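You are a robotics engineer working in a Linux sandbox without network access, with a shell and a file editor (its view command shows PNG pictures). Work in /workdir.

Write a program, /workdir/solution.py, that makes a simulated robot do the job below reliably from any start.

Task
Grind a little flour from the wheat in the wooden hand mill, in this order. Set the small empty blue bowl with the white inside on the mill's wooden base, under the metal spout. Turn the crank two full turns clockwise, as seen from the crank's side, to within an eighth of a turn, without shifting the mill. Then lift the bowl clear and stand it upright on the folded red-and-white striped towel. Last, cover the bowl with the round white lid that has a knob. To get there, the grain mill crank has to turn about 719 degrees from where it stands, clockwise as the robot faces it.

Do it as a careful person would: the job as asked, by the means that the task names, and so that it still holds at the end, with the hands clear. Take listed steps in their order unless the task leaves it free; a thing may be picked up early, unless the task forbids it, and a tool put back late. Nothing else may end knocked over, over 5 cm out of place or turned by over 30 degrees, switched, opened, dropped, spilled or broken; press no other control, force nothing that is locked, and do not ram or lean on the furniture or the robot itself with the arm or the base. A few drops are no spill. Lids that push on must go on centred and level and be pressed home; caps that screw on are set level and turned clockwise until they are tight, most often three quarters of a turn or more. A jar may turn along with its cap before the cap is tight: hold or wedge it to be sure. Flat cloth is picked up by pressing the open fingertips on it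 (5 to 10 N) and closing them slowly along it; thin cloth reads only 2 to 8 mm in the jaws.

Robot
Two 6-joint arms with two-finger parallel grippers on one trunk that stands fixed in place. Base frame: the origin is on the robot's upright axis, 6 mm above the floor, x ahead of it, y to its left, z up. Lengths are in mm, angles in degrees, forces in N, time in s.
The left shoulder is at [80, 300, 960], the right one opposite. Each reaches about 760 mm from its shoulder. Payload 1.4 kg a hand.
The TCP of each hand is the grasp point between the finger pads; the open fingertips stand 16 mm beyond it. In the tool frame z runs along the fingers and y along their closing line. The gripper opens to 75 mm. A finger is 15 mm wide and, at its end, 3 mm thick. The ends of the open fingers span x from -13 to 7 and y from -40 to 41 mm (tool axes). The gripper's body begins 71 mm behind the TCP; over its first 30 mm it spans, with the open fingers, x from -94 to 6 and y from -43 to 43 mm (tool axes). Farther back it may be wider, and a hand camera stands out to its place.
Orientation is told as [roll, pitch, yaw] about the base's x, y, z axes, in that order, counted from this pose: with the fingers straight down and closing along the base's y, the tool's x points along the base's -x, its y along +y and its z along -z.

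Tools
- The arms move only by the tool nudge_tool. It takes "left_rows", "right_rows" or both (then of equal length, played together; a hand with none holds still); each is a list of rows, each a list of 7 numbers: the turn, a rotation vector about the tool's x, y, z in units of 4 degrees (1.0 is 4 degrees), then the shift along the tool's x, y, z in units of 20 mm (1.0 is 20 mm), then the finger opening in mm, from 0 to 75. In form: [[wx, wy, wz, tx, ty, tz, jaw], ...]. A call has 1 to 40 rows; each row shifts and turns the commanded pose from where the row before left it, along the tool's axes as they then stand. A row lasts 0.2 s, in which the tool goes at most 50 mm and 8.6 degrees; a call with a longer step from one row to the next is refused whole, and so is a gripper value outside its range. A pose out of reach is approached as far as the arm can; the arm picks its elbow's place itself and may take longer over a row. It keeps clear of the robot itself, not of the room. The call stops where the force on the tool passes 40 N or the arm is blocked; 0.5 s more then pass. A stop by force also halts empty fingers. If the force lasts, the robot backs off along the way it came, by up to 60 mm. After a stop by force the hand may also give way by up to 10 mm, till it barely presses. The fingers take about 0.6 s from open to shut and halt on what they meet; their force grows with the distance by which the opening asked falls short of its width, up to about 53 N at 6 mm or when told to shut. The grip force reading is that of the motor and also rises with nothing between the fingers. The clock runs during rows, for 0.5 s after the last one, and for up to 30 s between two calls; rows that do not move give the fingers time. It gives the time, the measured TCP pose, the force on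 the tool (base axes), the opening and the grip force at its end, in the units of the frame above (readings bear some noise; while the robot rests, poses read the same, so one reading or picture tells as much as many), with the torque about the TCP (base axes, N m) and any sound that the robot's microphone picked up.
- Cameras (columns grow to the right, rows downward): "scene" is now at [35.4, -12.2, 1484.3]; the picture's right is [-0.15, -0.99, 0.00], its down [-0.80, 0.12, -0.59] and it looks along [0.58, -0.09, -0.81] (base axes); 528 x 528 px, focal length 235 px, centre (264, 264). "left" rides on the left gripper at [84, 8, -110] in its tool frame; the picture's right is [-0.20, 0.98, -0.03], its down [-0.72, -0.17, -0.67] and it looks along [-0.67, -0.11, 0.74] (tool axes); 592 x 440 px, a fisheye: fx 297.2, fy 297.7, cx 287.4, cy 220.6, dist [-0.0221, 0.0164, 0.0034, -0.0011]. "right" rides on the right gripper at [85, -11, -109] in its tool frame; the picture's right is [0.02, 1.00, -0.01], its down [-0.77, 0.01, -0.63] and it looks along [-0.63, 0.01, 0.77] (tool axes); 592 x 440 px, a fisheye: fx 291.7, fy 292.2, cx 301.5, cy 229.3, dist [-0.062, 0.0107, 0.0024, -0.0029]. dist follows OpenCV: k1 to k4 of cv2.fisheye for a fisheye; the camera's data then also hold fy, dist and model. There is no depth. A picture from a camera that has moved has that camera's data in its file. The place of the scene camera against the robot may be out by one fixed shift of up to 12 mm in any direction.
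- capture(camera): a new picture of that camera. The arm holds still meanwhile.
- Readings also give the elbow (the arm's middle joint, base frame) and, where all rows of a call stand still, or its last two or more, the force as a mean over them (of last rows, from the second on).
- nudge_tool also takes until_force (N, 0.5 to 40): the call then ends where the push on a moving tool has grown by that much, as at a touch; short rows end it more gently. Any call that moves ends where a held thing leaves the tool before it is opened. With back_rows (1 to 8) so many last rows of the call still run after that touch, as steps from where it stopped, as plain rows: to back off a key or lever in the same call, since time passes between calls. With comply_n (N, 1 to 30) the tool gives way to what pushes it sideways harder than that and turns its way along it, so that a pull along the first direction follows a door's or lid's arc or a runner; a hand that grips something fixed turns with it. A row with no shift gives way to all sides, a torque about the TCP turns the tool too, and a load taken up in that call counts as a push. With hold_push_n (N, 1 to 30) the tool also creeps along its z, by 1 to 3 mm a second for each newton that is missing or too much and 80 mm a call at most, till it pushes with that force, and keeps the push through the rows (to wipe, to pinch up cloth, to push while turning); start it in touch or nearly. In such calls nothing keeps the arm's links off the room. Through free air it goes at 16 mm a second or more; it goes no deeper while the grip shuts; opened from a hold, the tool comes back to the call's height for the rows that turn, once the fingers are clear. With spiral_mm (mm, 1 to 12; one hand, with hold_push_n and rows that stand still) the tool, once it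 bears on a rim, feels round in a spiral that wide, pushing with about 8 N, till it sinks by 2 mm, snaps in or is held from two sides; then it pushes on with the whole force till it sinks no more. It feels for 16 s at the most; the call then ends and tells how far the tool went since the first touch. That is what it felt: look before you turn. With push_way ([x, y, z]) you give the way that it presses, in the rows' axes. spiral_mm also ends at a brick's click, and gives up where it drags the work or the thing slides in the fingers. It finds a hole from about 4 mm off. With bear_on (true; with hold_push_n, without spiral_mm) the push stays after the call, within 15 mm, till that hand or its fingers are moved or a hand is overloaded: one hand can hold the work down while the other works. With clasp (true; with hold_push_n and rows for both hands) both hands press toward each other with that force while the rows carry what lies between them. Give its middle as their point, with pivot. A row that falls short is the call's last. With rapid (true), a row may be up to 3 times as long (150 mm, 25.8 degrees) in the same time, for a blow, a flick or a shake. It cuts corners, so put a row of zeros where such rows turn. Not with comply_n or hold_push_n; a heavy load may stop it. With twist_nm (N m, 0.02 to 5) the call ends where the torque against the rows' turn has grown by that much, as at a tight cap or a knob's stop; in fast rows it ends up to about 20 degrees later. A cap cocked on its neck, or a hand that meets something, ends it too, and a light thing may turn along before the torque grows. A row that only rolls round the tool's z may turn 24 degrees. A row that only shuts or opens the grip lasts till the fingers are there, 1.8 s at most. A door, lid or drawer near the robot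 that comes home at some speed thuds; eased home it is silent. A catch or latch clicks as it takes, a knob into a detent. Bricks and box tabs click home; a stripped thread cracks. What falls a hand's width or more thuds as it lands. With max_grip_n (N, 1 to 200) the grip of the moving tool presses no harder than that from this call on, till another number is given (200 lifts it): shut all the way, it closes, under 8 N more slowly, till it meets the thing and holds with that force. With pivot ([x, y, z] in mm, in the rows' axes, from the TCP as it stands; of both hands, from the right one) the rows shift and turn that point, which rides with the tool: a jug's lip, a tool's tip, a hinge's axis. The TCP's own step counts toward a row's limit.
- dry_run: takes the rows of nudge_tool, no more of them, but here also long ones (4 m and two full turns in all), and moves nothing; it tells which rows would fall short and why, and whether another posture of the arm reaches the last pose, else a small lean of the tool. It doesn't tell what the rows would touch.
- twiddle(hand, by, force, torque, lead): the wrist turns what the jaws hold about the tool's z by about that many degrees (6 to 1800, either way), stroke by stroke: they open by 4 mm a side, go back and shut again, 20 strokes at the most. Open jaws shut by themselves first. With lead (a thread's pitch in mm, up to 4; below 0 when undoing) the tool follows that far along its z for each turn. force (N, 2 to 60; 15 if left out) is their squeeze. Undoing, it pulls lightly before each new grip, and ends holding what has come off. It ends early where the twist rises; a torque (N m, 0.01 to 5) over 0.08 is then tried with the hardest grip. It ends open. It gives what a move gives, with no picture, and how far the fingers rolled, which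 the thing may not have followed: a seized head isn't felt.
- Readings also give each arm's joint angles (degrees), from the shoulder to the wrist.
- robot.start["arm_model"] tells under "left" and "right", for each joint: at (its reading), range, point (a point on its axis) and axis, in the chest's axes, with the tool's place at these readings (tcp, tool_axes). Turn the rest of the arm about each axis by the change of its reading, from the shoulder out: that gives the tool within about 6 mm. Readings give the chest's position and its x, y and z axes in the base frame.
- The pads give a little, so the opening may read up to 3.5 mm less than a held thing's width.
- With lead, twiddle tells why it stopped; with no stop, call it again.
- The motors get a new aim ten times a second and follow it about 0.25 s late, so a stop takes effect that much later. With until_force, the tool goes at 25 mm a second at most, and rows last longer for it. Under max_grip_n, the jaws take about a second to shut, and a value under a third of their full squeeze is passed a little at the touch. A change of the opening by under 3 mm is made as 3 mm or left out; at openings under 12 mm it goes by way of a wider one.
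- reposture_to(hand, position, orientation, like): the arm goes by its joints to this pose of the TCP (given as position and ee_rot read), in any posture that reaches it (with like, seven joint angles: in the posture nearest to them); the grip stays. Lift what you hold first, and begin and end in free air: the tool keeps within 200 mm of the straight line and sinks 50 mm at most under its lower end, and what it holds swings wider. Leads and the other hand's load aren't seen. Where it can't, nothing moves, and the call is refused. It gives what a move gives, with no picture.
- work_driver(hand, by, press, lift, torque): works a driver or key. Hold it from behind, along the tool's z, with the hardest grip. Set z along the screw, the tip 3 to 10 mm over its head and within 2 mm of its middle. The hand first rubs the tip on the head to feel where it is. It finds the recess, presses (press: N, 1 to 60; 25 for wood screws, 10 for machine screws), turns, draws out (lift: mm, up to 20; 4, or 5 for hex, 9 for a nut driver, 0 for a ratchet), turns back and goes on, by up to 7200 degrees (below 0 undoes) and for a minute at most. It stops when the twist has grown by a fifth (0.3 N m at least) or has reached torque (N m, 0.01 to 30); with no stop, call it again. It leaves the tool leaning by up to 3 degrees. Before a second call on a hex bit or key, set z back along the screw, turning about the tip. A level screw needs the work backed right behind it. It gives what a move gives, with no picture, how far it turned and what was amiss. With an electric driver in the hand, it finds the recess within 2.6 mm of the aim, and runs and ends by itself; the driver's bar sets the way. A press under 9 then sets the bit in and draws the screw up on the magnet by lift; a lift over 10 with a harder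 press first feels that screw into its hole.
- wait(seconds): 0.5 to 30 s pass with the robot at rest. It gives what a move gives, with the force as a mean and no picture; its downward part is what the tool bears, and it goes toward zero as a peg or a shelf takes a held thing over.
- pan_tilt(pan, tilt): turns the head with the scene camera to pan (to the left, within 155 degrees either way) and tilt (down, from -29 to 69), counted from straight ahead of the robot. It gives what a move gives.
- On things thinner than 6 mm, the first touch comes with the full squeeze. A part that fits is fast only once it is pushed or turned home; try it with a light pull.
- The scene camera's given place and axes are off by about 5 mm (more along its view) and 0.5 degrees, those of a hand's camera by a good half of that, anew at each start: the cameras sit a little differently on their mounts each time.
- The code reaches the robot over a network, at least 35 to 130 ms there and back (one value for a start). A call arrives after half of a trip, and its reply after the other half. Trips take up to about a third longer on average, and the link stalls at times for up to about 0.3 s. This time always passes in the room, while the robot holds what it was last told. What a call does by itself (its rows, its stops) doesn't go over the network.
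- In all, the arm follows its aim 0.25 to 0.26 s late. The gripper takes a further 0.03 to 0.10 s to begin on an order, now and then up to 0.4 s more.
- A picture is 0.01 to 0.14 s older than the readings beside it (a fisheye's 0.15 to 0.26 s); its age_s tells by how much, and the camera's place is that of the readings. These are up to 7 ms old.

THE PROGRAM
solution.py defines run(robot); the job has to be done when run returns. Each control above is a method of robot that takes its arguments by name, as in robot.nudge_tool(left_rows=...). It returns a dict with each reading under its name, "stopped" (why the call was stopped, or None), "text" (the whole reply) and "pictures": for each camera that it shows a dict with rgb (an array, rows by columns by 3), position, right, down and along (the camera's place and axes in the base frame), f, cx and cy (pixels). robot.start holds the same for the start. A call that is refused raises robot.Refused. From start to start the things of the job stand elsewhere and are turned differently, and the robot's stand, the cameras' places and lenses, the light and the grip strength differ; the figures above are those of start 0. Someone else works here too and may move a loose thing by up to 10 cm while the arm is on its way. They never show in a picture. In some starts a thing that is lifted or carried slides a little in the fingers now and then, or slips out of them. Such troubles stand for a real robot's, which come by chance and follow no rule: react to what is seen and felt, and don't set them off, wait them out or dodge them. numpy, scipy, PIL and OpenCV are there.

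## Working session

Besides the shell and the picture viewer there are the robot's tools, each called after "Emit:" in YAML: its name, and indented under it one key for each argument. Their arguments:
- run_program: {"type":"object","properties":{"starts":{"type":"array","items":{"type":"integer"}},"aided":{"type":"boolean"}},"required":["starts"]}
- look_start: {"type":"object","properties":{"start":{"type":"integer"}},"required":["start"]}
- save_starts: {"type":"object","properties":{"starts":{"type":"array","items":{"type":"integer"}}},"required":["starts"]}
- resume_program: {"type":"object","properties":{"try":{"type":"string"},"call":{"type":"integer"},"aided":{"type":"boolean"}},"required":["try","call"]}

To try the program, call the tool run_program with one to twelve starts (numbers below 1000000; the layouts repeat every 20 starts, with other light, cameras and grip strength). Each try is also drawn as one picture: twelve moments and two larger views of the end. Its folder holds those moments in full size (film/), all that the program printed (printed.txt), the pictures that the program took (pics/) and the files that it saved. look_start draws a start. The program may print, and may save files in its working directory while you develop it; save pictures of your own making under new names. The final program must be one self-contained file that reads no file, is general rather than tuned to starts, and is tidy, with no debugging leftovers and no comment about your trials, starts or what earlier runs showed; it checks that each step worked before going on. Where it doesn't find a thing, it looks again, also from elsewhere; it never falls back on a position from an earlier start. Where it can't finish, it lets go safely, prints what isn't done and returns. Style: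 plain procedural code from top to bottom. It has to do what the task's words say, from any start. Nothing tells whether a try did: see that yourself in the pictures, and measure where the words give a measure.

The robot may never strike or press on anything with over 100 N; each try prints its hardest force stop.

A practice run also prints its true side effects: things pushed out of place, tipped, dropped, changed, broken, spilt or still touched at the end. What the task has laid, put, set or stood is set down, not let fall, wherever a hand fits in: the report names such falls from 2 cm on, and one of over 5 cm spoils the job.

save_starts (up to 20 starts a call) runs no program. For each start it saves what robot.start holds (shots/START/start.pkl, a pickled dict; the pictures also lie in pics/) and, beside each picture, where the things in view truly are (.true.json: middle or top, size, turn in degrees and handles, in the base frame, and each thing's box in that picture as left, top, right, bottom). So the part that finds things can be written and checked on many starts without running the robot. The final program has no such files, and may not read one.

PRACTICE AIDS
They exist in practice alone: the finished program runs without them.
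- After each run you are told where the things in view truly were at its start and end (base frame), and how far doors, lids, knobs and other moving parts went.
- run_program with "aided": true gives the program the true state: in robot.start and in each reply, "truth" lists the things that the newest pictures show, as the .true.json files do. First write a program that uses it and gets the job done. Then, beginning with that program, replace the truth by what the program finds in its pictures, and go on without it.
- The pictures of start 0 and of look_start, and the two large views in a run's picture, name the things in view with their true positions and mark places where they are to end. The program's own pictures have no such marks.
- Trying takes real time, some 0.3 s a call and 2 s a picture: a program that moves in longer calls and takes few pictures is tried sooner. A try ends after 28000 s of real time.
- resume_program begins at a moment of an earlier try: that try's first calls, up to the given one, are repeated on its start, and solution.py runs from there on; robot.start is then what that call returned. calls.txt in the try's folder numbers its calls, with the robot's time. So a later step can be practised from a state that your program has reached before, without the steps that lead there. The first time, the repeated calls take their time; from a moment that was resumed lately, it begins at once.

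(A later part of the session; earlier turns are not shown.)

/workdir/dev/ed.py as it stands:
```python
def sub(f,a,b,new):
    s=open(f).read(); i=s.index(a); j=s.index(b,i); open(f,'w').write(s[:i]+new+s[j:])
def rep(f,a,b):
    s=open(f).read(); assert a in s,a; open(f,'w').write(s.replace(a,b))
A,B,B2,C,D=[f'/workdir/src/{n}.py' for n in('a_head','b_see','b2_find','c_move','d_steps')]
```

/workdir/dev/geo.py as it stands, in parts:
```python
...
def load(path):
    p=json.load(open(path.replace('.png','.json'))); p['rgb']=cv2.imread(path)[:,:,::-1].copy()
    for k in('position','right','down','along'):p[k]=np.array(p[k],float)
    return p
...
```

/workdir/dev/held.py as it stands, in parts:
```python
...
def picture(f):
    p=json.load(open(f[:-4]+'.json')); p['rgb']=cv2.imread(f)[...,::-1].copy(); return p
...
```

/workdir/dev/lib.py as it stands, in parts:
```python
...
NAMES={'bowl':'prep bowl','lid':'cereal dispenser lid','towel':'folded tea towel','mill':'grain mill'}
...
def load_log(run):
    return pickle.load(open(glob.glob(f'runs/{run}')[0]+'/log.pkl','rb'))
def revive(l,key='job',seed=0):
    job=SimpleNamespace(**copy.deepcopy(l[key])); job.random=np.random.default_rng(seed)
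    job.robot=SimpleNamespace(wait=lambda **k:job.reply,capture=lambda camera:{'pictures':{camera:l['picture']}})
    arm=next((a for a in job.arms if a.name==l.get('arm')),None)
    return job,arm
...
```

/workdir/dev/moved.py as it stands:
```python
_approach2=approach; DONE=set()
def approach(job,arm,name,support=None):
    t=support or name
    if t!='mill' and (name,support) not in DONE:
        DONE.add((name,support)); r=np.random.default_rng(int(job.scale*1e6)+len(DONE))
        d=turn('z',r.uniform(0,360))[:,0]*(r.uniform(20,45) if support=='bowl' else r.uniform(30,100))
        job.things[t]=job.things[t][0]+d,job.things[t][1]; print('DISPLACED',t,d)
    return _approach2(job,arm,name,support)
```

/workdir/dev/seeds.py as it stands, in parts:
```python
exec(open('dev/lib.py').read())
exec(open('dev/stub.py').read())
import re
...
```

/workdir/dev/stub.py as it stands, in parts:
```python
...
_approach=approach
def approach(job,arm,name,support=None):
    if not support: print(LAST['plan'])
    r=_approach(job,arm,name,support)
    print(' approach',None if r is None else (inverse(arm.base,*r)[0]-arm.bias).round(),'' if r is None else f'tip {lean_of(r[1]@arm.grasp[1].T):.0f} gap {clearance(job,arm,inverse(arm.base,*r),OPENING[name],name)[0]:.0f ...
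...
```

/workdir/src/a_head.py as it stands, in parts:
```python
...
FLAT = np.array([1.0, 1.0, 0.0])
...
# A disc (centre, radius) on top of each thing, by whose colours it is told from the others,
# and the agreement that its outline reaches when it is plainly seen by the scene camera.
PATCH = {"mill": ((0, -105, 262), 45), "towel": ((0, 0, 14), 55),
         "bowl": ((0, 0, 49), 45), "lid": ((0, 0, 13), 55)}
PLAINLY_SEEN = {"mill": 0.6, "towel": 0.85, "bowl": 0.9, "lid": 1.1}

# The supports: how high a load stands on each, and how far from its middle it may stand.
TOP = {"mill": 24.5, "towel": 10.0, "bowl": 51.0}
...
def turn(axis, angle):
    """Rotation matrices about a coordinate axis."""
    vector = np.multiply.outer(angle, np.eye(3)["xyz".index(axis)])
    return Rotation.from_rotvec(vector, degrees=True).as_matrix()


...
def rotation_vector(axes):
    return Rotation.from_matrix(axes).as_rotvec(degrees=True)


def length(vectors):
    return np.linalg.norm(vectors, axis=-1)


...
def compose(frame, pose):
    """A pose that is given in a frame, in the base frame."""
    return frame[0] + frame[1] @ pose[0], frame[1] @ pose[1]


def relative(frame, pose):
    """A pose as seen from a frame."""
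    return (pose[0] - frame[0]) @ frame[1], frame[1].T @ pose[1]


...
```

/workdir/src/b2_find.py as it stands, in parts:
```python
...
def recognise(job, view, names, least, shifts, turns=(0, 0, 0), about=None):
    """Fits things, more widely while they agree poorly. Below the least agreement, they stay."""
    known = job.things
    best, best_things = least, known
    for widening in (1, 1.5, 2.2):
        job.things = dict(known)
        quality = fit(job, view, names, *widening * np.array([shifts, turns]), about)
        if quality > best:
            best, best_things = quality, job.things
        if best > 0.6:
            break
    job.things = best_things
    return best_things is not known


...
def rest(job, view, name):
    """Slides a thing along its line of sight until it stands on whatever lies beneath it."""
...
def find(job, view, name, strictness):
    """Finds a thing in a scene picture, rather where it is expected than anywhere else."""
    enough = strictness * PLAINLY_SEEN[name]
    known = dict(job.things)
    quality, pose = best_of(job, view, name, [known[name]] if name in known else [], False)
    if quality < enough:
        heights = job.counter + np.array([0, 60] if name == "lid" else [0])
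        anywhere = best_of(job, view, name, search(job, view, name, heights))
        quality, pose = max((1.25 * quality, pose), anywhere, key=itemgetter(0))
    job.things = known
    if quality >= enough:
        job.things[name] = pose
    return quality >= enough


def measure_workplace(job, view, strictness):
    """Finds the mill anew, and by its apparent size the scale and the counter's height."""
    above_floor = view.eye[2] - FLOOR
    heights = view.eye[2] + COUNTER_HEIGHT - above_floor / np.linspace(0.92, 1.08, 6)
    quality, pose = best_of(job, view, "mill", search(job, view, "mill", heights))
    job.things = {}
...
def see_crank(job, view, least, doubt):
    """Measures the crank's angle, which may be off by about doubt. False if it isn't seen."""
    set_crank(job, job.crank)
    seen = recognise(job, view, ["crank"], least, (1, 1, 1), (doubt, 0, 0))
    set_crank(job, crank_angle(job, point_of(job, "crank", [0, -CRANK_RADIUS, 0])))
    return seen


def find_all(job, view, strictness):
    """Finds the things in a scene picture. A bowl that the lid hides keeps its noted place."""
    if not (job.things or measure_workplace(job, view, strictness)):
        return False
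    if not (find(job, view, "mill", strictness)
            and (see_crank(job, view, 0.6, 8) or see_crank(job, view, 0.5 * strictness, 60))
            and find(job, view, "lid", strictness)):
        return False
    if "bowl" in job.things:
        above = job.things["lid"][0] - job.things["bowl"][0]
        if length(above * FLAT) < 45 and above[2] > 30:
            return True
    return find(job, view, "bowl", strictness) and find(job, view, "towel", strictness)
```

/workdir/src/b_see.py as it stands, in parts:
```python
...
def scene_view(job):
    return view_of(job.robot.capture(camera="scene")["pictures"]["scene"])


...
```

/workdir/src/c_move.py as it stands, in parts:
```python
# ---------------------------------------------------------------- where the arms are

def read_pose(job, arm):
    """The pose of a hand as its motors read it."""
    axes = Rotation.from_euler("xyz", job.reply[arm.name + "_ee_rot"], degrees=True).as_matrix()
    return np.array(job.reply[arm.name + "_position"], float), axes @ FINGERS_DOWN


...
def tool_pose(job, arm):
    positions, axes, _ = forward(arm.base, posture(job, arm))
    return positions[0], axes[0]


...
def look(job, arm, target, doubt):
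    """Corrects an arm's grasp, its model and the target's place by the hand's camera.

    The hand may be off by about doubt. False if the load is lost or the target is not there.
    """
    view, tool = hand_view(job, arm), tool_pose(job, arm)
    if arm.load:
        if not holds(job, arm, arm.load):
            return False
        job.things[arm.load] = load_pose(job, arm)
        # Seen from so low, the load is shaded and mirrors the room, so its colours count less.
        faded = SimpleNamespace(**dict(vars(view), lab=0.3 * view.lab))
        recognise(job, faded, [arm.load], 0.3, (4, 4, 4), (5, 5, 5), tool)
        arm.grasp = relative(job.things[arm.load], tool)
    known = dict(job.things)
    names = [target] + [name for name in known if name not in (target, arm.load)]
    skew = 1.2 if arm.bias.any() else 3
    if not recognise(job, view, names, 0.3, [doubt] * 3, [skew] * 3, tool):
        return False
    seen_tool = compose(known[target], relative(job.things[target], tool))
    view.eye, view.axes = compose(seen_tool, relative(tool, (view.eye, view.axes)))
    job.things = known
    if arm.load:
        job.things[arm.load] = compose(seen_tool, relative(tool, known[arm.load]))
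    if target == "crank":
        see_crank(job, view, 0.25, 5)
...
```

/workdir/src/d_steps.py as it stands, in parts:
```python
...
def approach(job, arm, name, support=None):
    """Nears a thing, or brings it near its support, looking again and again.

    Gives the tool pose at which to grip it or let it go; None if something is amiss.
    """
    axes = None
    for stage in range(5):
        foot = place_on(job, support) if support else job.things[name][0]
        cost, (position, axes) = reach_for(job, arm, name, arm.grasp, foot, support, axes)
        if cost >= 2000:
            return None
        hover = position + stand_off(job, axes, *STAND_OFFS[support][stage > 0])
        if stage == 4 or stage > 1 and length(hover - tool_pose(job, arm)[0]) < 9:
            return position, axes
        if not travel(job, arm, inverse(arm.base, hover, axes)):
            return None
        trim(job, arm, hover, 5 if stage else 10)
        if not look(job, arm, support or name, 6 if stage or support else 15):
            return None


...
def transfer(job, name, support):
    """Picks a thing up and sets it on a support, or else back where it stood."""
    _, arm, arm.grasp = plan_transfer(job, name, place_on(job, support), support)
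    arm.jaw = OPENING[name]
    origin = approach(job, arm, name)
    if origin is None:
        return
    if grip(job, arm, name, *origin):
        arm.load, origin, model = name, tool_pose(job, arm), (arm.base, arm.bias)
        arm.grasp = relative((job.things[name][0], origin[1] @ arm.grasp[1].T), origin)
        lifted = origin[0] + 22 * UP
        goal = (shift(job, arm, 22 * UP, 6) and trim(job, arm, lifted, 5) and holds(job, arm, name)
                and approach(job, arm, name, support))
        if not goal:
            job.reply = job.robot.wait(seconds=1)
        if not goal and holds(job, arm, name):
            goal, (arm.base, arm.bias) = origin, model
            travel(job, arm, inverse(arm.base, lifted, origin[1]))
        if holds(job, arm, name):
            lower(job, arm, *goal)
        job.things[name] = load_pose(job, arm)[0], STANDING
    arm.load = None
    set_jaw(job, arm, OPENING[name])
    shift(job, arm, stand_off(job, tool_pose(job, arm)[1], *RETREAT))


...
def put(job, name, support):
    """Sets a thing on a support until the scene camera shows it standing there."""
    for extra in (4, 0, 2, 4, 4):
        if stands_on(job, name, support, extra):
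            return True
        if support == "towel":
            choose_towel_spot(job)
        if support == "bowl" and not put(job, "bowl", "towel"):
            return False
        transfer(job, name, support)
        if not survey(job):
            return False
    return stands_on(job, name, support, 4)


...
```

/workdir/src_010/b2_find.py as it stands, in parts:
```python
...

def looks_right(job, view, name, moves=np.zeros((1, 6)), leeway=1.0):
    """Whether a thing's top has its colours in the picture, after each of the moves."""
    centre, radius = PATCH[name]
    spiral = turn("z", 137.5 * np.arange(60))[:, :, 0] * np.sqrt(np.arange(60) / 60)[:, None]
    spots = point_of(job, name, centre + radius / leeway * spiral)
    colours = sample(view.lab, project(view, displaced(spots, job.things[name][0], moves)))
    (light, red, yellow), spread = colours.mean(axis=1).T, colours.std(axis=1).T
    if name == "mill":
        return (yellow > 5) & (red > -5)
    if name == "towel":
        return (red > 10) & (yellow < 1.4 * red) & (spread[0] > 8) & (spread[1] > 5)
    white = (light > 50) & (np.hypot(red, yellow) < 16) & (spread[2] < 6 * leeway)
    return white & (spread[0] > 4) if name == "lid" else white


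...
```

```bash
cd /workdir && cat > dev/relook.py <<'EOF'
# replays every non-crank look of the given logs with the present source; prints qualities and sizes of the corrections
exec(open('dev/lib.py').read())
cv2.setNumThreads(1)
_fit=fit; F=[]
def fit(job,view,names,*a,**k):
    q=_fit(job,view,names,*a,**k); F.append(('all' if len(names)>1 else names[0],q)); return q
out=[]
for r in sys.argv[2:]:
    L,C=load_log(r); stage=0; prev=None
    for i,l in enumerate(L):
        if l['kind']!='look': prev=None; continue
        job,arm=revive(l)
        key=(l['target'],arm.load); stage=stage+1 if key==prev else 0; prev=key
        if l['target']=='crank' and stage>1: continue
        F.clear(); p0,a0=tool_pose(job,arm); cal=bool(arm.bias.any()); t0=job.things[l['target']][0]
        ok=look(job,arm,l['target'],6 if stage or arm.load else 15)
        p1,a1=tool_pose(job,arm); best={}
        for n,q in F: best[n]=max(best.get(n,-9),q)
        out.append(dict(run=r,i=i,target=l['target'],load=arm.load,stage=min(stage,1),ok=ok,all=best.get('all'),q=best.get(l['target']),d=length(p1-p0),r=length(rotation_vector(a1@a0.T)),read=length(p1-read_pose(job,arm)[0]),rread=length(rotation_vector(a1@read_pose(job,arm)[1].T)),cal=cal,moved=length(job.things[l['target']][0]-t0)))
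pickle.dump(out,open(f'/tmp/relook{sys.argv[1]}.pkl','wb'))
EOF
export OMP_NUM_THREADS=1 OPENBLAS_NUM_THREADS=1
(python dev/relook.py a 010_start22 010_start23 010_start24 010_start25 010_start26 010_start27 010_start28 012_start52 019_start13414 023_start22214 2>&1 | tail -3 &
python dev/relook.py b 010_start29 010_start30 010_start31 010_start33 010_start34 012_start58 019_start9010 023_start29919 023_start31012 023_start31117 2>&1 | tail -3; wait)
cat > dev/relook2.py <<'EOF'
import pickle,numpy as np
from collections import defaultdict
R=pickle.load(open('/tmp/relooka.pkl','rb'))+pickle.load(open('/tmp/relookb.pkl','rb'))
G=defaultdict(list)
for r in R: G[(r['target'],str(r['load']),r['stage'],r['cal'])].append(r)
for k in sorted(G):
    g=G[k]; f=lambda n,s=1,p=2:' '.join(f'{v:.{p}f}' for v in sorted([r[n] for r in g if r[n] is not None])[::s][:3])
    print(*k,len(g),'fail',sum(not r['ok'] for r in g),'| all',f('all'),'| q',f('q'),'| d',f('d',-1,0),'| r',f('r',-1,1),'| read',f('read',-1,0),'| rread',f('rread',-1,1),'| moved',f('moved',-1,0))
EOF
python dev/relook2.py
```

```text
bowl None 0 False 25 fail 0 | all 0.71 0.78 0.81 | q 0.80 0.86 0.87 | d 34 32 29 | r 6.6 6.5 6.3 | read 34 32 29 | rread 6.6 6.5 6.3 | moved 31 2 2
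bowl None 0 True 21 fail 0 | all 0.73 0.74 0.76 | q 0.63 0.63 0.63 | d 15 14 12 | r 2.0 1.6 1.5 | read 25 25 24 | rread 7.0 6.4 5.6 | moved 3 3 3
bowl None 1 True 47 fail 0 | all 0.56 0.64 0.68 | q 0.53 0.60 0.63 | d 6 6 4 | r 2.3 1.4 1.3 | read 38 34 27 | rread 7.3 6.6 6.6 | moved 35 3 2
bowl lid 0 True 32 fail 1 | all 0.66 0.66 0.68 | q 0.61 0.64 0.67 | d 16 13 12 | r 2.4 2.3 2.0 | read 30 26 24 | rread 5.9 5.9 5.4 | moved 8 8 6
bowl lid 1 True 35 fail 0 | all 0.49 0.51 0.52 | q 0.37 0.41 0.41 | d 7 7 7 | r 2.1 1.6 1.6 | read 30 23 23 | rread 6.2 6.0 5.8 | moved 7 6 4
crank None 0 False 5 fail 0 | all 0.63 0.72 0.76 | q 0.50 0.70 0.79 | d 26 25 9 | r 12.0 6.9 6.4 | read 26 25 9 | rread 12.0 6.9 6.4 | moved 0 0 0
crank None 0 True 15 fail 0 | all 0.65 0.68 0.70 | q 0.60 0.62 0.71 | d 13 12 11 | r 2.2 2.1 1.7 | read 21 20 19 | rread 5.7 5.3 5.2 | moved 0 0 0
crank None 1 True 20 fail 0 | all 0.62 0.64 0.66 | q 0.62 0.63 0.70 | d 5 4 4 | r 0.8 0.6 0.6 | read 25 23 21 | rread 8.5 6.6 6.0 | moved 0 0 0
lid None 0 False 1 fail 0 | all 0.86 | q 1.15 | d 16 | r 4.4 | read 16 | rread 4.4 | moved 1
lid None 0 True 32 fail 0 | all 0.76 0.77 0.78 | q 0.81 0.82 0.87 | d 9 9 8 | r 2.9 2.0 1.5 | read 30 28 25 | rread 5.3 5.3 5.2 | moved 1 1 1
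lid None 1 True 35 fail 0 | all 0.58 0.71 0.71 | q 0.73 0.78 0.79 | d 5 4 3 | r 1.5 1.4 1.4 | read 31 25 25 | rread 5.7 5.6 5.3 | moved 1 1 1
mill bowl 0 True 21 fail 0 | all 0.63 0.68 0.68 | q 0.45 0.50 0.64 | d 13 7 7 | r 1.6 1.4 1.2 | read 31 28 20 | rread 6.6 6.5 6.2 | moved 6 5 4
mill bowl 1 True 23 fail 0 | all 0.62 0.62 0.66 | q 0.47 0.59 0.60 | d 10 6 5 | r 1.8 1.4 1.2 | read 30 30 29 | rread 6.6 6.6 6.3 | moved 4 2 2
towel bowl 0 True 22 fail 0 | all 0.72 0.73 0.75 | q 0.72 0.73 0.80 | d 12 12 11 | r 2.2 1.7 1.6 | read 28 27 19 | rread 5.9 5.6 5.5 | moved 9 8 7
towel bowl 1 True 26 fail 0 | all 0.59 0.73 0.77 | q 0.74 0.75 0.76 | d 8 7 7 | r 2.7 2.3 2.1 | read 35 34 18 | rread 5.8 5.4 5.2 | moved 8 7 6
```

```bash
cd /workdir && cat > dev/moves.py <<'EOF'
# looks for true moves of things that the robot wasn't touching
exec(open('dev/lib.py').read())
for f in sorted(glob.glob('runs/*/log.pkl')):
    try: L,C=pickle.load(open(f,'rb'))
    except Exception as e: print(f,'old'); continue
    prev=None; ev=[]
    for i,l in enumerate(L):
        T=l.get('truth')
        if not T: continue
        if prev:
            for n in T:
                if n in prev and 'centre' in T[n]:
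                    d=length(np.array(T[n]['centre'])-prev[n]['centre'])
                    if d>12 and 'crank' not in n:
                        try: held=[a.load for x in (l,L[i-1]) for a in x['job']['arms']]
                        except Exception: held=['bowl','lid']
                        if not any(NAMES.get(h)==n for h in held): ev.append((i,n,round(d)))
        prev=T
    print(f.split('/')[1],ev)
EOF
python dev/moves.py
```

```text
runs/007_start0/log.pkl old
runs/008_start1/log.pkl old
runs/008_start12/log.pkl old
runs/008_start3/log.pkl old
009_start0 [(1, 'walnut', 32), (2, 'walnut', 32), (19, 'orange half', 73)]
009_start1 [(2, 'walnut', 36), (3, 'walnut', 36), (19, 'walnut', 36), (20, 'orange half', 82), (24, 'orange half', 82), (25, 'walnut', 36)]
009_start12 [(3, 'walnut', 36), (14, 'walnut', 35), (17, 'walnut', 35)]
009_start19 [(2, 'walnut', 38), (3, 'walnut', 37), (20, 'walnut', 37), (22, 'orange half', 79), (24, 'walnut', 37), (24, 'orange half', 79)]
010_start22 [(3, 'orange half', 68), (19, 'orange half', 68), (19, 'walnut', 33), (25, 'walnut', 33)]
010_start23 [(3, 'prep bowl', 27), (7, 'walnut', 33), (11, 'wooden spoon', 790), (20, 'walnut', 33), (21, 'wooden spoon', 790), (21, 'walnut', 33), (22, 'walnut', 33), (26, 'orange half', 69)]
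010_start24 [(1, 'walnut', 32), (10, 'walnut', 32), (18, 'walnut', 32), (24, 'orange half', 64), (26, 'orange half', 64)]
010_start25 [(23, 'spatula', 70)]
010_start26 [(4, 'spatula', 63), (22, 'spatula', 63), (22, 'orange half', 74), (26, 'walnut', 33), (26, 'orange half', 74), (28, 'spatula', 63), (28, 'walnut', 33)]
010_start27 [(2, 'spatula', 61), (3, 'spatula', 61), (13, 'walnut', 32), (14, 'walnut', 32), (19, 'spatula', 61), (22, 'walnut', 33), (23, 'walnut', 33), (26, 'spatula', 61), (26, 'walnut', 33), (28, 'walnut', 33), (32, 'walnut', 33), (33, 'walnut', 33)]
010_start28 [(2, 'walnut', 33), (3, 'walnut', 33), (23, 'walnut', 34), (24, 'walnut', 33), (24, 'orange half', 74), (25, 'orange half', 74)]
010_start29 [(2, 'walnut', 37), (24, 'cereal dispenser lid', 59), (27, 'orange half', 78)]
010_start30 [(1, 'prep bowl', 31)]
010_start31 [(2, 'prep bowl', 31), (23, 'orange half', 74), (24, 'walnut', 36), (25, 'walnut', 36), (25, 'orange half', 74)]
010_start33 [(2, 'orange half', 67), (3, 'walnut', 33), (4, 'walnut', 34), (17, 'walnut', 34), (19, 'orange half', 67), (19, 'walnut', 33), (22, 'walnut', 33), (23, 'walnut', 33), (24, 'walnut', 33), (25, 'walnut', 34), (26, 'walnut', 34)]
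010_start34 [(2, 'walnut', 36), (19, 'walnut', 36), (22, 'spatula', 68), (23, 'walnut', 36), (27, 'spatula', 68), (27, 'walnut', 36), (28, 'walnut', 36)]
012_start52 [(17, 'walnut', 36), (19, 'walnut', 36), (22, 'walnut', 36), (24, 'walnut', 36), (29, 'walnut', 36)]
012_start58 [(3, 'walnut', 38), (27, 'spatula', 71), (27, 'walnut', 38), (29, 'walnut', 38)]
019_start13414 [(20, 'walnut', 36), (23, 'walnut', 36), (24, 'spatula', 68), (25, 'walnut', 36), (28, 'walnut', 36), (29, 'walnut', 36)]
019_start9010 [(3, 'walnut', 32), (4, 'walnut', 32), (10, 'walnut', 32), (17, 'walnut', 32), (19, 'walnut', 32), (22, 'walnut', 32), (24, 'walnut', 32)]
023_start22214 [(3, 'prep bowl', 30), (4, 'walnut', 36), (5, 'walnut', 36), (22, 'walnut', 36), (25, 'spatula', 68), (26, 'walnut', 36), (27, 'walnut', 36), (30, 'walnut', 36), (31, 'walnut', 36), (35, 'walnut', 36), (36, 'walnut', 36)]
023_start29919 [(3, 'walnut', 37), (23, 'walnut', 37), (24, 'walnut', 37), (25, 'orange half', 79), (27, 'walnut', 37), (28, 'walnut', 37), (32, 'walnut', 37), (33, 'walnut', 37)]
023_start31012 [(3, 'walnut', 36), (16, 'walnut', 35), (20, 'walnut', 35), (23, 'walnut', 36)]
023_start31117 [(2, 'walnut', 32), (10, 'walnut', 32), (14, 'walnut', 32), (17, 'walnut', 33), (20, 'walnut', 33), (22, 'orange half', 69), (23, 'orange half', 69), (24, 'walnut', 33), (24, 'orange half', 69)]
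024_start32000 [(2, 'walnut', 32), (3, 'walnut', 32), (17, 'walnut', 32), (19, 'walnut', 32), (21, 'walnut', 32), (22, 'walnut', 32), (24, 'orange half', 73), (24, 'walnut', 32), (26, 'orange half', 73), (26, 'walnut', 32), (27, 'orange half', 73), (28, 'walnut', 32), (31, 'orange half', 73), (33, 'orange half', 73), (35, 'walnut', 32)]
024_start32108 []
024_start32215 [(5, 'walnut', 37), (32, 'folded tea towel', 82)]
024_start32314 [(4, 'walnut', 36), (7, 'walnut', 36), (8, 'walnut', 36), (24, 'walnut', 36), (29, 'walnut', 36), (30, 'spatula', 68), (31, 'walnut', 36), (32, 'walnut', 36), (36, 'walnut', 36), (37, 'walnut', 36), (38, 'cereal dispenser lid', 22), (46, 'prep bowl', 15), (46, 'cereal dispenser lid', 84)]
```

```bash
cd /workdir && for r in 010_start23 010_start30 010_start31 023_start22214; do echo == $r; head -14 runs/$r/trace.txt | cut -c1-220; done; echo == 010_start29; grep -n -A6 -B6 '^\[24@' runs/010_start29/trace.txt | cut -c1-220
python - <<'EOF'
exec(open('/workdir/dev/lib.py').read())
for r in ('010_start23','010_start30','010_start31','023_start22214'):
    L,C=load_log(r); print(r)
    for l in L[:5]:
        job,arm=revive(l,'after'); b=np.array(l['truth']['prep bowl']['centre'])
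        print('  ',l['kind'],l['call'],b,'' if arm is None else ('tcp',tool_pose(job,arm)[0],round(length(tool_pose(job,arm)[0]-b))))
EOF
```

```text
== 010_start23
[0@5] scene True s 0.940 crank -3/0.6 1.08 bowl 1.34 [ 4. -4. -2.] lid 1.53 [ 5. -2. -3.] towel 1.3 [ 7.  1. -2.] mill 0.94 [10. -4. -2.] 36 27.4s
bowl>mill right cost 0.3 tilt 47 side 50 spot [0 0]
 [1@8] look right bowl True all 0.97, bowl 1.01 d [ 3.6 -1.2  3.3] r [-0.4 -2.1  0.7] 2.0s
 [2@11] look right bowl True all 0.99, bowl 0.88 d [-0.5  2.6 -0.2] r [-0.1  0.1  0.3] 1.8s
 approach [ 25.  35.  89.  10.   7. -10.] tip 0 gap 16 bias [-1.5 -0.9 -3.3] [ 0.2 -0.2 -0.1 -1.4  0.4 -1.6]
 @16 grip True 5.5 [ 3.8 -0.4  1.4] [ 0.2 -1.  -0.2]
The right arm stopped: stopped in row 4 (right hand): the held thing left the tool; the commanded pose is now the measured one
 approach None  bias [-1.5 -0.9 -3.3] [ 0.2 -0.2 -0.1 -1.4  0.4 -1.6]
[3@25] scene True s 0.940 crank -2/0.7 1.06 bowl 1.27 [ 5. -4. -2.] lid 1.54 [ 5. -2. -3.] towel 1.32 [ 6.  0. -2.] mill 0.88 [ 8. -4. -2.] 19 6.1s
bowl>mill right cost 0.3 tilt 47 side 50 spot [0 0]
 [4@28] look right bowl True all 1.01, bowl 0.94 d [ 1.1 -2.1  0. ] r [ 0.1 -0.1 -0.2] 2.0s
 [5@32] look right bowl True all 1.00, bowl 0.87 d [-0.2  2.8 -0.5] r [-0.   0.1  0.2] 1.6s
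 approach [24. 40. 80. 14.  8. -8.] tip 0 gap 16 bias [-0.7 -0.6 -3.5] [ 0.3 -0.1 -0.1 -1.5  0.3 -1.6]
 @37 grip True 5.9 [ 2.4 -0.5 -0.6] [-0.1 -0.5 -0.1]
== 010_start30
[0@5] scene True s 0.930 crank -0/0.6 0.85 bowl 1.38 [ 6.  4. -6.] lid 1.53 [ 6.  4. -6.] towel 1.36 [ 5. -4. -6.] mill 1.0 [ 9.  1. -6.] 36 26.1s
bowl>mill left cost 0.3 tilt 47 side 49 spot [0 0]
 [1@8] look left bowl True all 0.73, bowl 0.08, bowl 0.09, bowl 0.88 d [ 7.8  4.5 -4.6] r [1.4 0.5 1.8] 2.3s
 [2@12] look left bowl True all 0.91, bowl 0.82 d [0.4 0.2 0.2] r [-0.   0.1 -0.2] 1.5s
 approach [ 11.   1. 138.  -6.   4. -16.] tip 0 gap 17 bias [ 8.6 -2.2 -2.2] [ 0.1  0.4 -0.  -0.3 -2.1  0.1]
 @16 grip True 8.1 [ 2.3 -0.4  0.7] [-0.2 -1.1  0.2]
 [3@22] look left mill True bowl 1.13, all 0.93, mill 0.97 d [ 1.3 -2.7  0.3] r [ 0.3 -0.   0.9] | rel err [-1.8 -0.8  1.4] lean 3/4 2.1s
 [4@25] look left mill True bowl 1.00, all 0.90, mill 0.86 d [ 2.8  1.4 -2.7] r [-0.7 -0.4 -1.6] | rel err [ 0.8  0.6 -1.7] lean 2/1 2.3s
 approach [ -9.  21. 108.   3.   7. -17.] tip 0 gap 15 bias [11.2 -1.4 -5.2] [ 0.1  0.6 -0.  -1.  -1.3  0.3]
 @32 lower [ 5.  0. 16.] [0. 0. 8.] [-0. -0.  5.] [ 1. -0.  5.] [ 1. -0.  3.] [ 1. -0.  1.] [-0. -0.  1.] [-0.  -0.2 -0. ]
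[5@36] scene True s 0.930 crank 2/0.7 0.89 bowl 1.25 [ 8.  2. -6.] lid 1.53 [ 5.  3. -6.] towel 1.38 [ 5. -3. -6.] mill 0.99 [ 7.  1. -6.] 9 3.1s
crank left 3.9 (60, -15)
 [6@39] look left crank True all 0.84, crank 0.87 d [-2.2  4.2 -3.1] r [ 1.2 -0.6  0.9] crank 2>2/0.7 1.6s
 [7@42] look left crank True all 0.80, crank 0.79 d [-1.6 -1.7  0.7] r [ 0.1  0.3 -0.2] crank 2>2/0.7 1.5s
== 010_start31
[0@5] scene True s 1.055 crank -1/0.6 0.98 bowl 1.05 [-1.  4.  3.] lid 1.43 [3. 2. 4.] towel 1.29 [5. 2. 4.] mill 0.78 [1. 5. 4.] 36 24.6s
bowl>mill right cost 0.2 tilt 47 side 56 spot [0 0]
 [1@8] look right bowl True all 0.77, bowl 0.80 d [ 1.2  6.5 -0.8] r [ 4.1 -0.2 -2.8] 2.0s
 [2@12] look right bowl True all 0.56, bowl 0.05, bowl 0.14, bowl 0.84 d [ 4.4  3.1 -1.1] r [-0.1 -0.  -0.7] 2.5s
 [3@15] look right bowl True all 0.80, bowl 0.82 d [-0.3 -2.4 -0.2] r [0.  0.1 0.1] 2.0s
 approach [ -7.   3. 107.  22.  13. -11.] tip 0 gap 21 bias [6.9 4.  4.4] [-0.4  0.5  0.   0.9 -0.6  5.1]
 @20 grip True 5.3 [ 1.4 -1.1 -1.6] [-0.5 -0.7 -0.5]
 [4@25] look right mill True bowl 0.81, all 0.81, mill 0.71 d [ 2.3 -1.  -0.4] r [0.2 0.1 0.3] | rel err [ 1.1 -0.1 -1.4] lean 4/4 2.6s
 [5@28] look right mill True bowl 0.91, all 0.78, mill 0.70 d [ 0.5 -1.   0.1] r [0.2 0.1 0.3] | rel err [0.4 0.2 0.6] lean 2/2 2.7s
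 approach [-31.  27.  70.  35.   8. -20.] tip 0 gap 19 bias [9.  0.9 5.8] [-0.5  0.6 -0.   1.1 -1.3  4.9]
 @34 lower [2. 1. 8.] [ 1. -0.  5.] [ 1. -1.  3.] [ 1. -1.  2.] [ 0. -1.  1.] [-0. -1.  1.] [-0.1  0.2  0.3]
[6@39] scene True s 1.055 crank -0/0.6 0.97 bowl 1.13 [1. 1. 3.] lid 1.43 [3. 2. 4.] towel 1.33 [3. 2. 4.] mill 0.77 [1. 5. 4.] 9 3.1s
crank right 2.7 (60, -15)
 [7@42] look right crank True all 0.68, crank 0.58 d [-7.3  7.3  0.9] r [ 0.5  0.5 -0.6] crank -0>0/0.6 1.6s
== 023_start22214
[0@5] scene True s 1.046 crank -0/0.6 0.93 bowl 1.23 [1. 1. 7.] lid 1.4 [5. 3. 6.] towel 1.37 [5. 0. 7.] mill 0.91 [3. 0. 6.] 51 25.9s
bowl>mill right cost 0.2 tilt 47 side 55 spot [0 0]
 [1@8] look right bowl True all 0.93, bowl 0.94 d [  3.  -20.4 -11.9] r [-2.5  5.1 -3.1] 2.1s
 [2@11] look right bowl True all 0.94, bowl 0.91 d [-0.2 -0.5 -0.9] r [0.  0.2 0.3] 1.9s
 approach [ 52.  30.  73.  24.  12. -11.] tip 0 gap 22 bias [ 7.6 -3.5  7.7] [-1.4  0.6  0.7  4.5 -0.9  2.8]
 @16 grip True 6.3 [ 2.8  0.1 -0.4] [-0.1 -1.2  0.2]
The right arm stopped: stopped in row 5 (right hand): the held thing left the tool; the commanded pose is now the measured one
 approach None  bias [ 7.6 -3.5  7.7] [-1.4  0.6  0.7  4.5 -0.9  2.8]
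[3@25] scene True s 1.046 crank -0/0.6 0.93 bowl 1.14 [1. 1. 7.] lid 1.39 [5. 3. 6.] towel 1.35 [6. 0. 7.] mill 0.92 [2. 1. 7.] 9 3.3s
bowl>mill right cost 0.2 tilt 47 side 55 spot [0 0]
 [4@28] look right bowl True all 0.97, bowl 0.96 d [-1.6  0.7  0.2] r [-0.1 -0.1 -0.2] 1.9s
 [5@31] look right bowl True all 0.79, bowl 0.82 d [-1.1  2.4  0.2] r [0.  0.1 0.2] 1.7s
 approach [ 48.  33.  70.  25.   9. -13.] tip 0 gap 22 bias [ 6.3 -1.4  8.2] [-1.2  0.6  0.7  4.6 -0.7  2.9]
 @36 grip True 10.0 [3.4 0.  1.3] [ 0.1 -1.1 -0.2]
== 010_start29
43- [22@140] look right lid True all 1.02, lid 1.17 d [-1.5 -1.4 -2. ] r [-0.7 -0.3 -0.2] 2.1s
44- [23@143] look right lid True all 1.11, lid 1.14 d [ 1.2 -0.4 -0. ] r [ 0.3 -0.1 -0.2] 2.0s
45- approach [38. 13. 95. 19. -3. -2.] tip 0 gap 20 bias [11.2  2.9  4.5] [ 0.4  1.2 -0.   2.3  1.9  0.4]
46- @147 grip True 32.0 [-0.8  1.2  1.7] [0.  0.  0.5]
47-The right arm stopped: stopped in row 6 (right hand): the held thing left the tool; the commanded pose is now the measured one
48- approach None  bias [11.2  2.9  4.5] [ 0.4  1.2 -0.   2.3  1.9  0.4]
49:[24@155] scene True s 1.066 crank 702/704.1 1.02 bowl 1.21 [16.  7.  2.] lid 1.62 [12.  8.  3.] towel 1.27 [12. 11.  3.] mill 0.97 [18.  5.  3.] 19 7.0s
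50-lid>bowl right cost 0.1 tilt 49 side 0 spot [0 0]
51- [25@158] look right lid True all 1.02, lid 1.22 d [-1.   2.1  0.5] r [ 0.2  0.2 -0.3] 2.1s
52- [26@161] look right lid True all 1.05, lid 1.25 d [ 1.3 -0.5  0.5] r [-0.   0.3  0.4] 1.9s
53- approach [31. 14. 94. 19. -2. -1.] tip 0 gap 21 bias [12.7  3.6  6.3] [ 0.4  1.3 -0.   2.6  1.6  0.6]
54- @165 grip True 31.6 [ 0.9  1.  -2.5] [-0.1 -0.  -0.3]
55- [27@170] look right bowl True lid 0.81, all 0.98, bowl 1.03 d [3.6 6.3 2.1] r [0.1 0.7 0.3] | rel err [3.2 0.5 1.7] lean 1/1 1.9s
010_start23
   scene 5 [ 587. -130.  881.] 
   look 8 [ 587. -130.  881.] ('tcp', array([ 512.1, -109.3,  992.2]), 136)
   look 11 [ 587. -130.  881.] ('tcp', array([552.9, -90.1, 942.5]), 81)
   scene 25 [ 612. -139.  881.] 
   look 28 [ 612. -139.  881.] ('tcp', array([ 532.8, -111.7,  985. ]), 134)
010_start30
   scene 5 [447. 333. 876.] 
   look 8 [457. 304. 876.] ('tcp', array([383.3, 379.5, 972.5]), 143)
   look 12 [457. 304. 876.] ('tcp', array([433. , 351.2, 935.9]), 80)
   look 22 [499. 214. 930.] ('tcp', array([515. , 259.2, 939.5]), 49)
   look 25 [540. 156. 919.] ('tcp', array([559.8, 202.9, 923.5]), 51)
010_start31
   scene 5 [ 463. -481.  984.] 
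   look 8 [ 463. -481.  984.] ('tcp', array([ 420. , -386.3, 1093. ]), 151)
   look 12 [ 470. -451.  984.] ('tcp', array([ 466.2, -414. , 1051.5]), 77)
   look 15 [ 470. -451.  984.] ('tcp', array([ 471.1, -388.9, 1049.2]), 90)
   look 25 [ 487. -573. 1037.] ('tcp', array([ 515.8, -525. , 1056.8]), 59)
023_start22214
   scene 5 [485.  60. 972.] 
   look 8 [485.  60. 972.] ('tcp', array([ 398.1,   36.5, 1076.9]), 138)
   look 11 [485.  60. 972.] ('tcp', array([ 435.5,   90. , 1046. ]), 94)
   scene 25 [513.  50. 972.] 
   look 28 [513.  50. 972.] ('tcp', array([ 427.5,   49.4, 1092.1]), 147)
```

```bash
cd /workdir && python - <<'EOF'
exec(open('dev/ed.py').read())
rep(B,'''        if best > 0.6:
            break''','''        if quality > max(least, 0.6):
            break''')
rep(B2,'''    if quality < enough:
        heights''','''    if quality < 1.3 * enough:
        heights''')
rep(B2,'max((1.25 * quality, pose)','max((1.15 * quality, pose)')
sub(B2,'def find_all(','# ---------------------------------------------------------------- where the arms are','''def lid_hides_bowl(job):
    above = job.things["lid"][0] - job.things["bowl"][0]
    return length(above * FLAT) < 45 and above[2] > 30


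def find_all(job, view, strictness):
    """Finds the things in a scene picture. A bowl that the lid hides keeps its noted place."""
    if not (job.things or measure_workplace(job, view, strictness)):
        return False
    if not (find(job, view, "mill", strictness)
            and (see_crank(job, view, 0.6, 8) or see_crank(job, view, 0.5 * strictness, 60))
            and find(job, view, "lid", strictness)):
        return False
    if "bowl" in job.things and lid_hides_bowl(job):
        return True
    return find(job, view, "bowl", strictness) and find(job, view, "towel", strictness)


''')
s=open(C).read(); print('def look' in s, 'def look' in open(B2).read())
EOF
tail -22 src/b2_find.py; grep -n "def look" src/*
```

```text
    """Measures the crank's angle, which may be off by about doubt. False if it isn't seen."""
    set_crank(job, job.crank)
    seen = recognise(job, view, ["crank"], least, (1, 1, 1), (doubt, 0, 0))
    set_crank(job, crank_angle(job, point_of(job, "crank", [0, -CRANK_RADIUS, 0])))
    return seen


def find_all(job, view, strictness):
    """Finds the things in a scene picture. A bowl that the lid hides keeps its noted place."""
    if not (job.things or measure_workplace(job, view, strictness)):
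        return False
    if not (find(job, view, "mill", strictness)
            and (see_crank(job, view, 0.6, 8) or see_crank(job, view, 0.5 * strictness, 60))
            and find(job, view, "lid", strictness)):
        return False
    if "bowl" in job.things:
        above = job.things["lid"][0] - job.things["bowl"][0]
        if length(above * FLAT) < 45 and above[2] > 30:
            return True
    return find(job, view, "bowl", strictness) and find(job, view, "towel", strictness)


src/c_move.py:38:def look(job, arm, target, doubt):Traceback (most recent call last):
  File "<stdin>", line 2, in <module>
  File "<string>", line 4, in rep
AssertionError:         if best > 0.6:
            break
```

```bash
cd /workdir && cat src/a_head.py src/b_see.py src/b2_find.py src/c_move.py src/d_steps.py | diff - solution_024.py && echo unchanged; grep -n "^def recognise\|^def find\|^def look\|^def put\|^def approach\|^def transfer" src/*
```

```text
unchanged
src/b2_find.py:89:def recognise(job, view, names, least, shifts, turns=(0, 0, 0), about=None):
src/b2_find.py:179:def find(job, view, name, strictness):
src/b2_find.py:216:def find_all(job, view, strictness):
src/c_move.py:38:def look(job, arm, target, doubt):
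src/d_steps.py:80:def approach(job, arm, name, support=None):
src/d_steps.py:129:def transfer(job, name, support):
src/d_steps.py:175:def put(job, name, support):
```

```bash
cd /workdir && python - <<'EOF'
exec(open('dev/ed.py').read())
rep(B2,'''        if best > 0.6:
            break''','''        if quality > max(least, 0.6):
            break''')
rep(B2,'''    if quality < enough:
        heights''','''    if quality < 1.3 * enough:
        heights''')
rep(B2,'max((1.25 * quality, pose)','max((1.15 * quality, pose)')
rep(B2,'def find_all(','''def lid_hides_bowl(job):
    above = job.things["lid"][0] - job.things["bowl"][0]
    return length(above * FLAT) < 45 and above[2] > 30


def find_all(''')
rep(B2,'''    if "bowl" in job.things:
        above = job.things["lid"][0] - job.things["bowl"][0]
        if length(above * FLAT) < 45 and above[2] > 30:
            return True
''','''    if "bowl" in job.things and lid_hides_bowl(job):
        return True
''')
rep(C,'def look(job, arm, target, doubt):','def look(job, arm, target, doubt, wary=False):')
rep(C,'''    The hand may be off by about doubt. False if the load is lost or the target is not there.
''','''    The hand may be off by about doubt. False if the load is lost or the target is not there;
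    when wary, also at any sign that the target has been moved far.
''')
rep(C,'    skew = 1.2 if arm.bias.any() else 3\n','    skew, jump = (1.2, 20) if arm.bias.any() else (3, 38)\n')
rep(C,'''    job.things = known
    if arm.load:
        job.things[arm.load] = compose(seen_tool, relative(tool, known[arm.load]))
    if target == "crank":
        see_crank(job, view, 0.25, 5)
    elif not recognise(job, view, [target], 0.28 if arm.load else 0.42, (4, 4, 2)):
''','''    job.things = known
    if wary and length(seen_tool[0] - tool[0]) > jump:
        return False
    if arm.load:
        job.things[arm.load] = compose(seen_tool, relative(tool, known[arm.load]))
    # The towel's stripes can pass for its edges, so it has to agree better than the rest.
    least = 0.66 if wary and target == "towel" else 0.28 if arm.load else 0.42
    if target == "crank":
        see_crank(job, view, 0.25, 5)
    elif not recognise(job, view, [target], least, (4, 4, 2)):
''')
rep(D,'def approach(job, arm, name, support=None):','def approach(job, arm, name, support, wary):')
rep(D,'6 if stage or support else 15):','6 if stage or support else 15, wary):')
rep(D,'def transfer(job, name, support):','def transfer(job, name, support, wary):')
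rep(D,'origin = approach(job, arm, name)','origin = approach(job, arm, name, None, wary)')
rep(D,'and approach(job, arm, name, support))','and approach(job, arm, name, support, wary))')
rep(D,'    for extra in (4, 0, 2, 4, 4):','    for attempt, extra in enumerate((4, 0, 2, 4, 4)):')
rep(D,'if support == "bowl" and not put(job, "bowl", "towel"):','if support == "bowl" and not (lid_hides_bowl(job) or put(job, "bowl", "towel")):')
rep(D,'        transfer(job, name, support)\n','        transfer(job, name, support, wary=attempt == 0)\n')
S='dev/stub.py'
rep(S,'def approach(job,arm,name,support=None):','def approach(job,arm,name,support,wary):')
rep(S,'_approach(job,arm,name,support)','_approach(job,arm,name,support,wary)')
S='dev/moved.py'
rep(S,'def approach(job,arm,name,support=None):','def approach(job,arm,name,support,wary):')
rep(S,'_approach2(job,arm,name,support)','_approach2(job,arm,name,support,wary)')
EOF
cat > dev/shifted.py <<'EOF'
# replays first looks and surveys with the noted target displaced, as if someone had moved it
exec(open('dev/lib.py').read())
cv2.setNumThreads(1)
rng=np.random.default_rng(len(sys.argv[2])+int(sys.argv[2][-2:]))
for r in sys.argv[2:]:
    L,C=load_log(r); prev=None; out=[]; seen=set()
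    for i,l in enumerate(L):
        if l['kind']=='look' and sys.argv[1]=='look':
            job,arm=revive(l); t=l['target']; key=(t,arm.load)
            if t in('mill','crank') or key in seen or not l['ok']: continue
            seen.add(key); ref,rarm=revive(l,'after')
            for k in range(2):
                job,arm=revive(l,seed=k); far=rng.uniform(25,60) if k==0 else rng.uniform(60,100)
                job.things[t]=job.things[t][0]+far*turn('z',rng.uniform(0,360))[:,0],job.things[t][1]
                ok=look(job,arm,t,6 if arm.load else 15,True)
                rel=length(relative(tool_pose(job,arm),job.things[t])[0]-relative(tool_pose(ref,rarm),ref.things[t])[0])
                drag=length(tool_pose(job,arm)[0]-tool_pose(ref,rarm)[0])
                out.append(f"{t[0]}{'L' if arm.load else ''}{far:.0f}:"+('no' if not ok else 'ok' if rel<10 and drag<12 else f'REL{rel:.0f}/DRAG{drag:.0f}'))
        if l['kind']=='scene' and sys.argv[1]=='scene' and i and 'done' not in seen:
            seen.add('done'); ref,_=revive(l,'after')
            for t in ('towel','towel','towel','towel','lid','bowl'):
                job,_=revive(l,'after'); v=scene_view(job); far=rng.uniform(25,100)
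                job.things[t]=job.things[t][0]+far*turn('z',rng.uniform(0,360))[:,0],job.things[t][1]
                ok=find(job,v,t,1); e=length(job.things[t][0]-ref.things[t][0])
                out.append(f"{t[0]}{far:.0f}:"+('NO' if not ok else 'ok' if e<8 else f'OFF{e:.0f}'))
    print(r,*out,flush=True)
EOF
export OMP_NUM_THREADS=1 OPENBLAS_NUM_THREADS=1
A="010_start22 010_start23 010_start24 010_start25 010_start26 010_start27 010_start28 012_start52 019_start13414 023_start22214"
B="010_start29 010_start30 010_start31 010_start33 010_start34 012_start58 019_start9010 023_start29919 023_start31012 023_start31117"
(timeout 560 python dev/shifted.py look $A > /tmp/a.txt 2>&1 & timeout 560 python dev/shifted.py look $B > /tmp/b.txt 2>&1; wait); cat /tmp/a.txt /tmp/b.txt
```

```text
010_start22 b41:ok b96:REL117/DRAG7 tL46:no tL90:no l32:no l70:no bL29:ok bL61:no
010_start23 b53:ok b81:no tL39:REL31/DRAG0 tL98:no l58:no l68:no bL34:no bL93:no
010_start24 b34:REL17/DRAG30 b82:no tL50:REL52/DRAG5 tL91:no l49:no l68:no bL44:no bL87:no
010_start25 b28:ok b72:no tL51:no tL67:no l32:no l76:no bL50:ok bL83:no
010_start26 b50:ok b76:no tL47:REL43/DRAG4 tL66:no l26:no l61:no bL30:REL40/DRAG26 bL67:REL37/DRAG19
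010_start27 b42:ok b85:no tL33:REL25/DRAG2 tL97:no l54:no l86:no bL27:no bL96:no
010_start28 b26:ok b90:no tL31:ok tL97:no l29:no l88:no bL45:no bL83:no
012_start52 b36:no b68:REL72/DRAG28 tL40:REL16/DRAG3 tL80:no l56:no l91:no bL58:no bL68:no
019_start13414 b44:no b76:no tL33:REL25/DRAG9 tL96:no l26:no l86:no bL56:no bL87:no
023_start22214 b48:no b81:no tL26:REL12/DRAG4 tL73:no l32:no l72:no bL34:ok bL73:no
010_start29 b51:no b98:no tL49:no tL79:no l46:no l64:no bL47:no bL62:no
010_start30 b32:ok b92:no tL30:REL10/DRAG0 tL81:no l38:no l74:no bL47:no bL77:no
010_start31 b36:REL8/DRAG26 b70:no tL33:no tL88:no l47:no l68:no bL37:no bL64:no
010_start33 b46:ok b62:no tL39:REL33/DRAG5 tL64:no l53:no l77:no bL45:no bL71:no
010_start34 b48:ok b88:no tL28:REL28/DRAG8 tL83:no l52:no l66:no bL54:REL65/DRAG17 bL71:no
012_start58 b36:ok b98:no tL26:REL12/DRAG6 tL88:no l28:no l66:no bL45:no bL73:no
019_start9010 b41:ok b93:no tL49:REL47/DRAG5 tL78:no l56:no l96:no bL48:no bL78:no
023_start29919 b53:no b70:no tL33:no tL74:no l56:no l88:no bL52:no bL70:no
023_start31012 b48:REL18/DRAG36 b93:no tL58:no tL96:no l29:no l98:no bL36:REL28/DRAG10 bL97:no
023_start31117 b59:no b63:no tL36:no tL86:REL94/DRAG1 l46:ok l70:no bL28:ok bL81:no
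```

```bash
cd /workdir && export OMP_NUM_THREADS=1 OPENBLAS_NUM_THREADS=1
A="010_start22 010_start23 010_start24 010_start25 010_start26 010_start27 010_start28 012_start52 019_start13414 023_start22214"
B="010_start29 010_start30 010_start31 010_start33 010_start34 012_start58 019_start9010 023_start29919 023_start31012 023_start31117"
(timeout 560 python dev/shifted.py scene $A > /tmp/a.txt 2>&1 & timeout 560 python dev/shifted.py scene $B > /tmp/b.txt 2>&1; wait); cat /tmp/a.txt /tmp/b.txt
```

```text
010_start22 t58:ok t93:ok t69:ok t82:ok l40:ok b43:ok
010_start23 t33:ok t26:ok t85:ok t64:ok l55:ok b96:ok
010_start24 t95:ok t41:ok t44:ok t87:ok l45:ok b65:NO
010_start25 t78:ok t82:ok t77:ok t39:ok l65:ok b75:ok
010_start26 t32:ok t47:ok t81:ok t39:ok l40:ok b55:ok
010_start27 t78:ok t68:ok t79:ok t55:ok l72:ok b37:ok
010_start28 t26:ok t27:ok t36:ok t37:ok l62:ok b72:ok
012_start52 t41:ok t95:ok t86:ok t74:ok l28:ok b92:ok
019_start13414 t26:ok t81:ok t39:ok t95:ok l35:ok b78:ok
023_start22214 t68:ok t68:ok t48:ok t39:ok l58:ok b62:ok
010_start29 t80:ok t96:ok t77:ok t61:ok l70:ok b33:ok
010_start30 t73:ok t29:ok t41:ok t85:ok l35:ok b65:ok
010_start31 t54:ok t52:ok t72:ok t56:ok l48:ok b43:ok
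010_start33 t42:ok t78:ok t71:ok t39:ok l50:ok b33:ok
010_start34 t71:ok t29:ok t54:ok t33:ok l85:ok b57:ok
012_start58 t68:OFF10 t46:OFF10 t74:OFF44 t77:OFF10 l31:ok b69:ok
019_start9010 t82:ok t36:ok t87:ok t45:ok l49:ok b96:ok
023_start29919 t27:ok t77:ok t32:ok t36:ok l67:ok b49:ok
023_start31012 t58:OFF51 t88:ok t76:OFF50 t59:ok l91:ok b93:ok
023_start31117 t75:ok t59:ok t85:ok t44:ok l41:ok b51:ok
```

```bash
cd /workdir && python - <<'EOF'
exec(open('dev/ed.py').read())
rep(A,'''# and the agreement that its outline reaches when it is plainly seen by the scene camera.
''','''# and the agreement of its outline when the scene camera, or a hand's camera, plainly sees it.
''')
rep(A,'''"bowl": 0.9, "lid": 1.1}
''','''"bowl": 0.9, "lid": 1.1}
PLAINLY_NEAR = {"mill": 0.4, "towel": 0.68, "bowl": 0.57, "lid": 0.65}
''')
rep(C,'''    # The towel's stripes can pass for its edges, so it has to agree better than the rest.
    least = 0.66 if wary and target == "towel" else 0.28 if arm.load else 0.42
''','''    least = PLAINLY_NEAR[target] if wary else 0.28 if arm.load else 0.42
''')
rep(D,'''        if not look(job, arm, support or name, 6 if stage or support else 15, wary):
''','''        doubt = 6 if stage or support else 15
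        half_hidden = stage > 0 and arm.load == "lid"
        if not look(job, arm, support or name, doubt, wary and not half_hidden):
''')
rep('dev/relook.py',"6 if stage or arm.load else 15)","6 if stage or arm.load else 15,l['target']!='crank' and not(stage and arm.load=='lid'))")
EOF
export OMP_NUM_THREADS=1 OPENBLAS_NUM_THREADS=1
A="010_start22 010_start23 010_start24 010_start25 010_start26 010_start27 010_start28 012_start52 019_start13414 023_start22214"
B="010_start29 010_start30 010_start31 010_start33 010_start34 012_start58 019_start9010 023_start29919 023_start31012 023_start31117"
(timeout 560 python dev/shifted.py look $A > /tmp/a.txt 2>&1 & timeout 560 python dev/shifted.py look $B > /tmp/b.txt 2>&1; wait); cat /tmp/a.txt /tmp/b.txt | tr ' ' '\n' | grep -c ':'; cat /tmp/a.txt /tmp/b.txt | tr ' ' '\n' | grep 'REL\|Error' | sort | tr '\n' ' '
```

```text
160
b48:REL18/DRAG36 tL26:REL12/DRAG4 tL26:REL12/DRAG6 tL28:REL28/DRAG8 tL30:REL10/DRAG0 tL33:REL25/DRAG2 tL33:REL25/DRAG9 tL39:REL31/DRAG0 tL39:REL33/DRAG5 tL40:REL16/DRAG3 tL47:REL43/DRAG4 tL49:REL47/DRAG5 tL50:REL52/DRAG5 
```

```bash
cd /workdir && export OMP_NUM_THREADS=1 OPENBLAS_NUM_THREADS=1
A="010_start22 010_start23 010_start24 010_start25 010_start26 010_start27 010_start28 012_start52 019_start13414 023_start22214"
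B="010_start29 010_start30 010_start31 010_start33 010_start34 012_start58 019_start9010 023_start29919 023_start31012 023_start31117"
(timeout 570 python dev/relook.py a $A 2>&1 | tail -3 & timeout 570 python dev/relook.py b $B 2>&1 | tail -3; wait)
python - <<'EOF'
import pickle
R=pickle.load(open('/tmp/relooka.pkl','rb'))+pickle.load(open('/tmp/relookb.pkl','rb'))
print(len(R))
for r in R:
    if not r['ok']: print({k:r[k] for k in('run','i','target','load','stage','all','q')})
EOF
ls -l /tmp/relook?.pkl
```

```text
360
{'run': '010_start27', 'i': 18, 'target': 'bowl', 'load': None, 'stage': 1, 'all': np.float64(0.6940925845541649), 'q': np.float64(0.531977034802366)}
{'run': '023_start22214', 'i': 32, 'target': 'bowl', 'load': 'lid', 'stage': 0, 'all': None, 'q': None}
-rw-r--r-- 1 agent agent 32218 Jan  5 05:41 /tmp/relooka.pkl
-rw-r--r-- 1 agent agent 34459 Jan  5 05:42 /tmp/relookb.pkl
```

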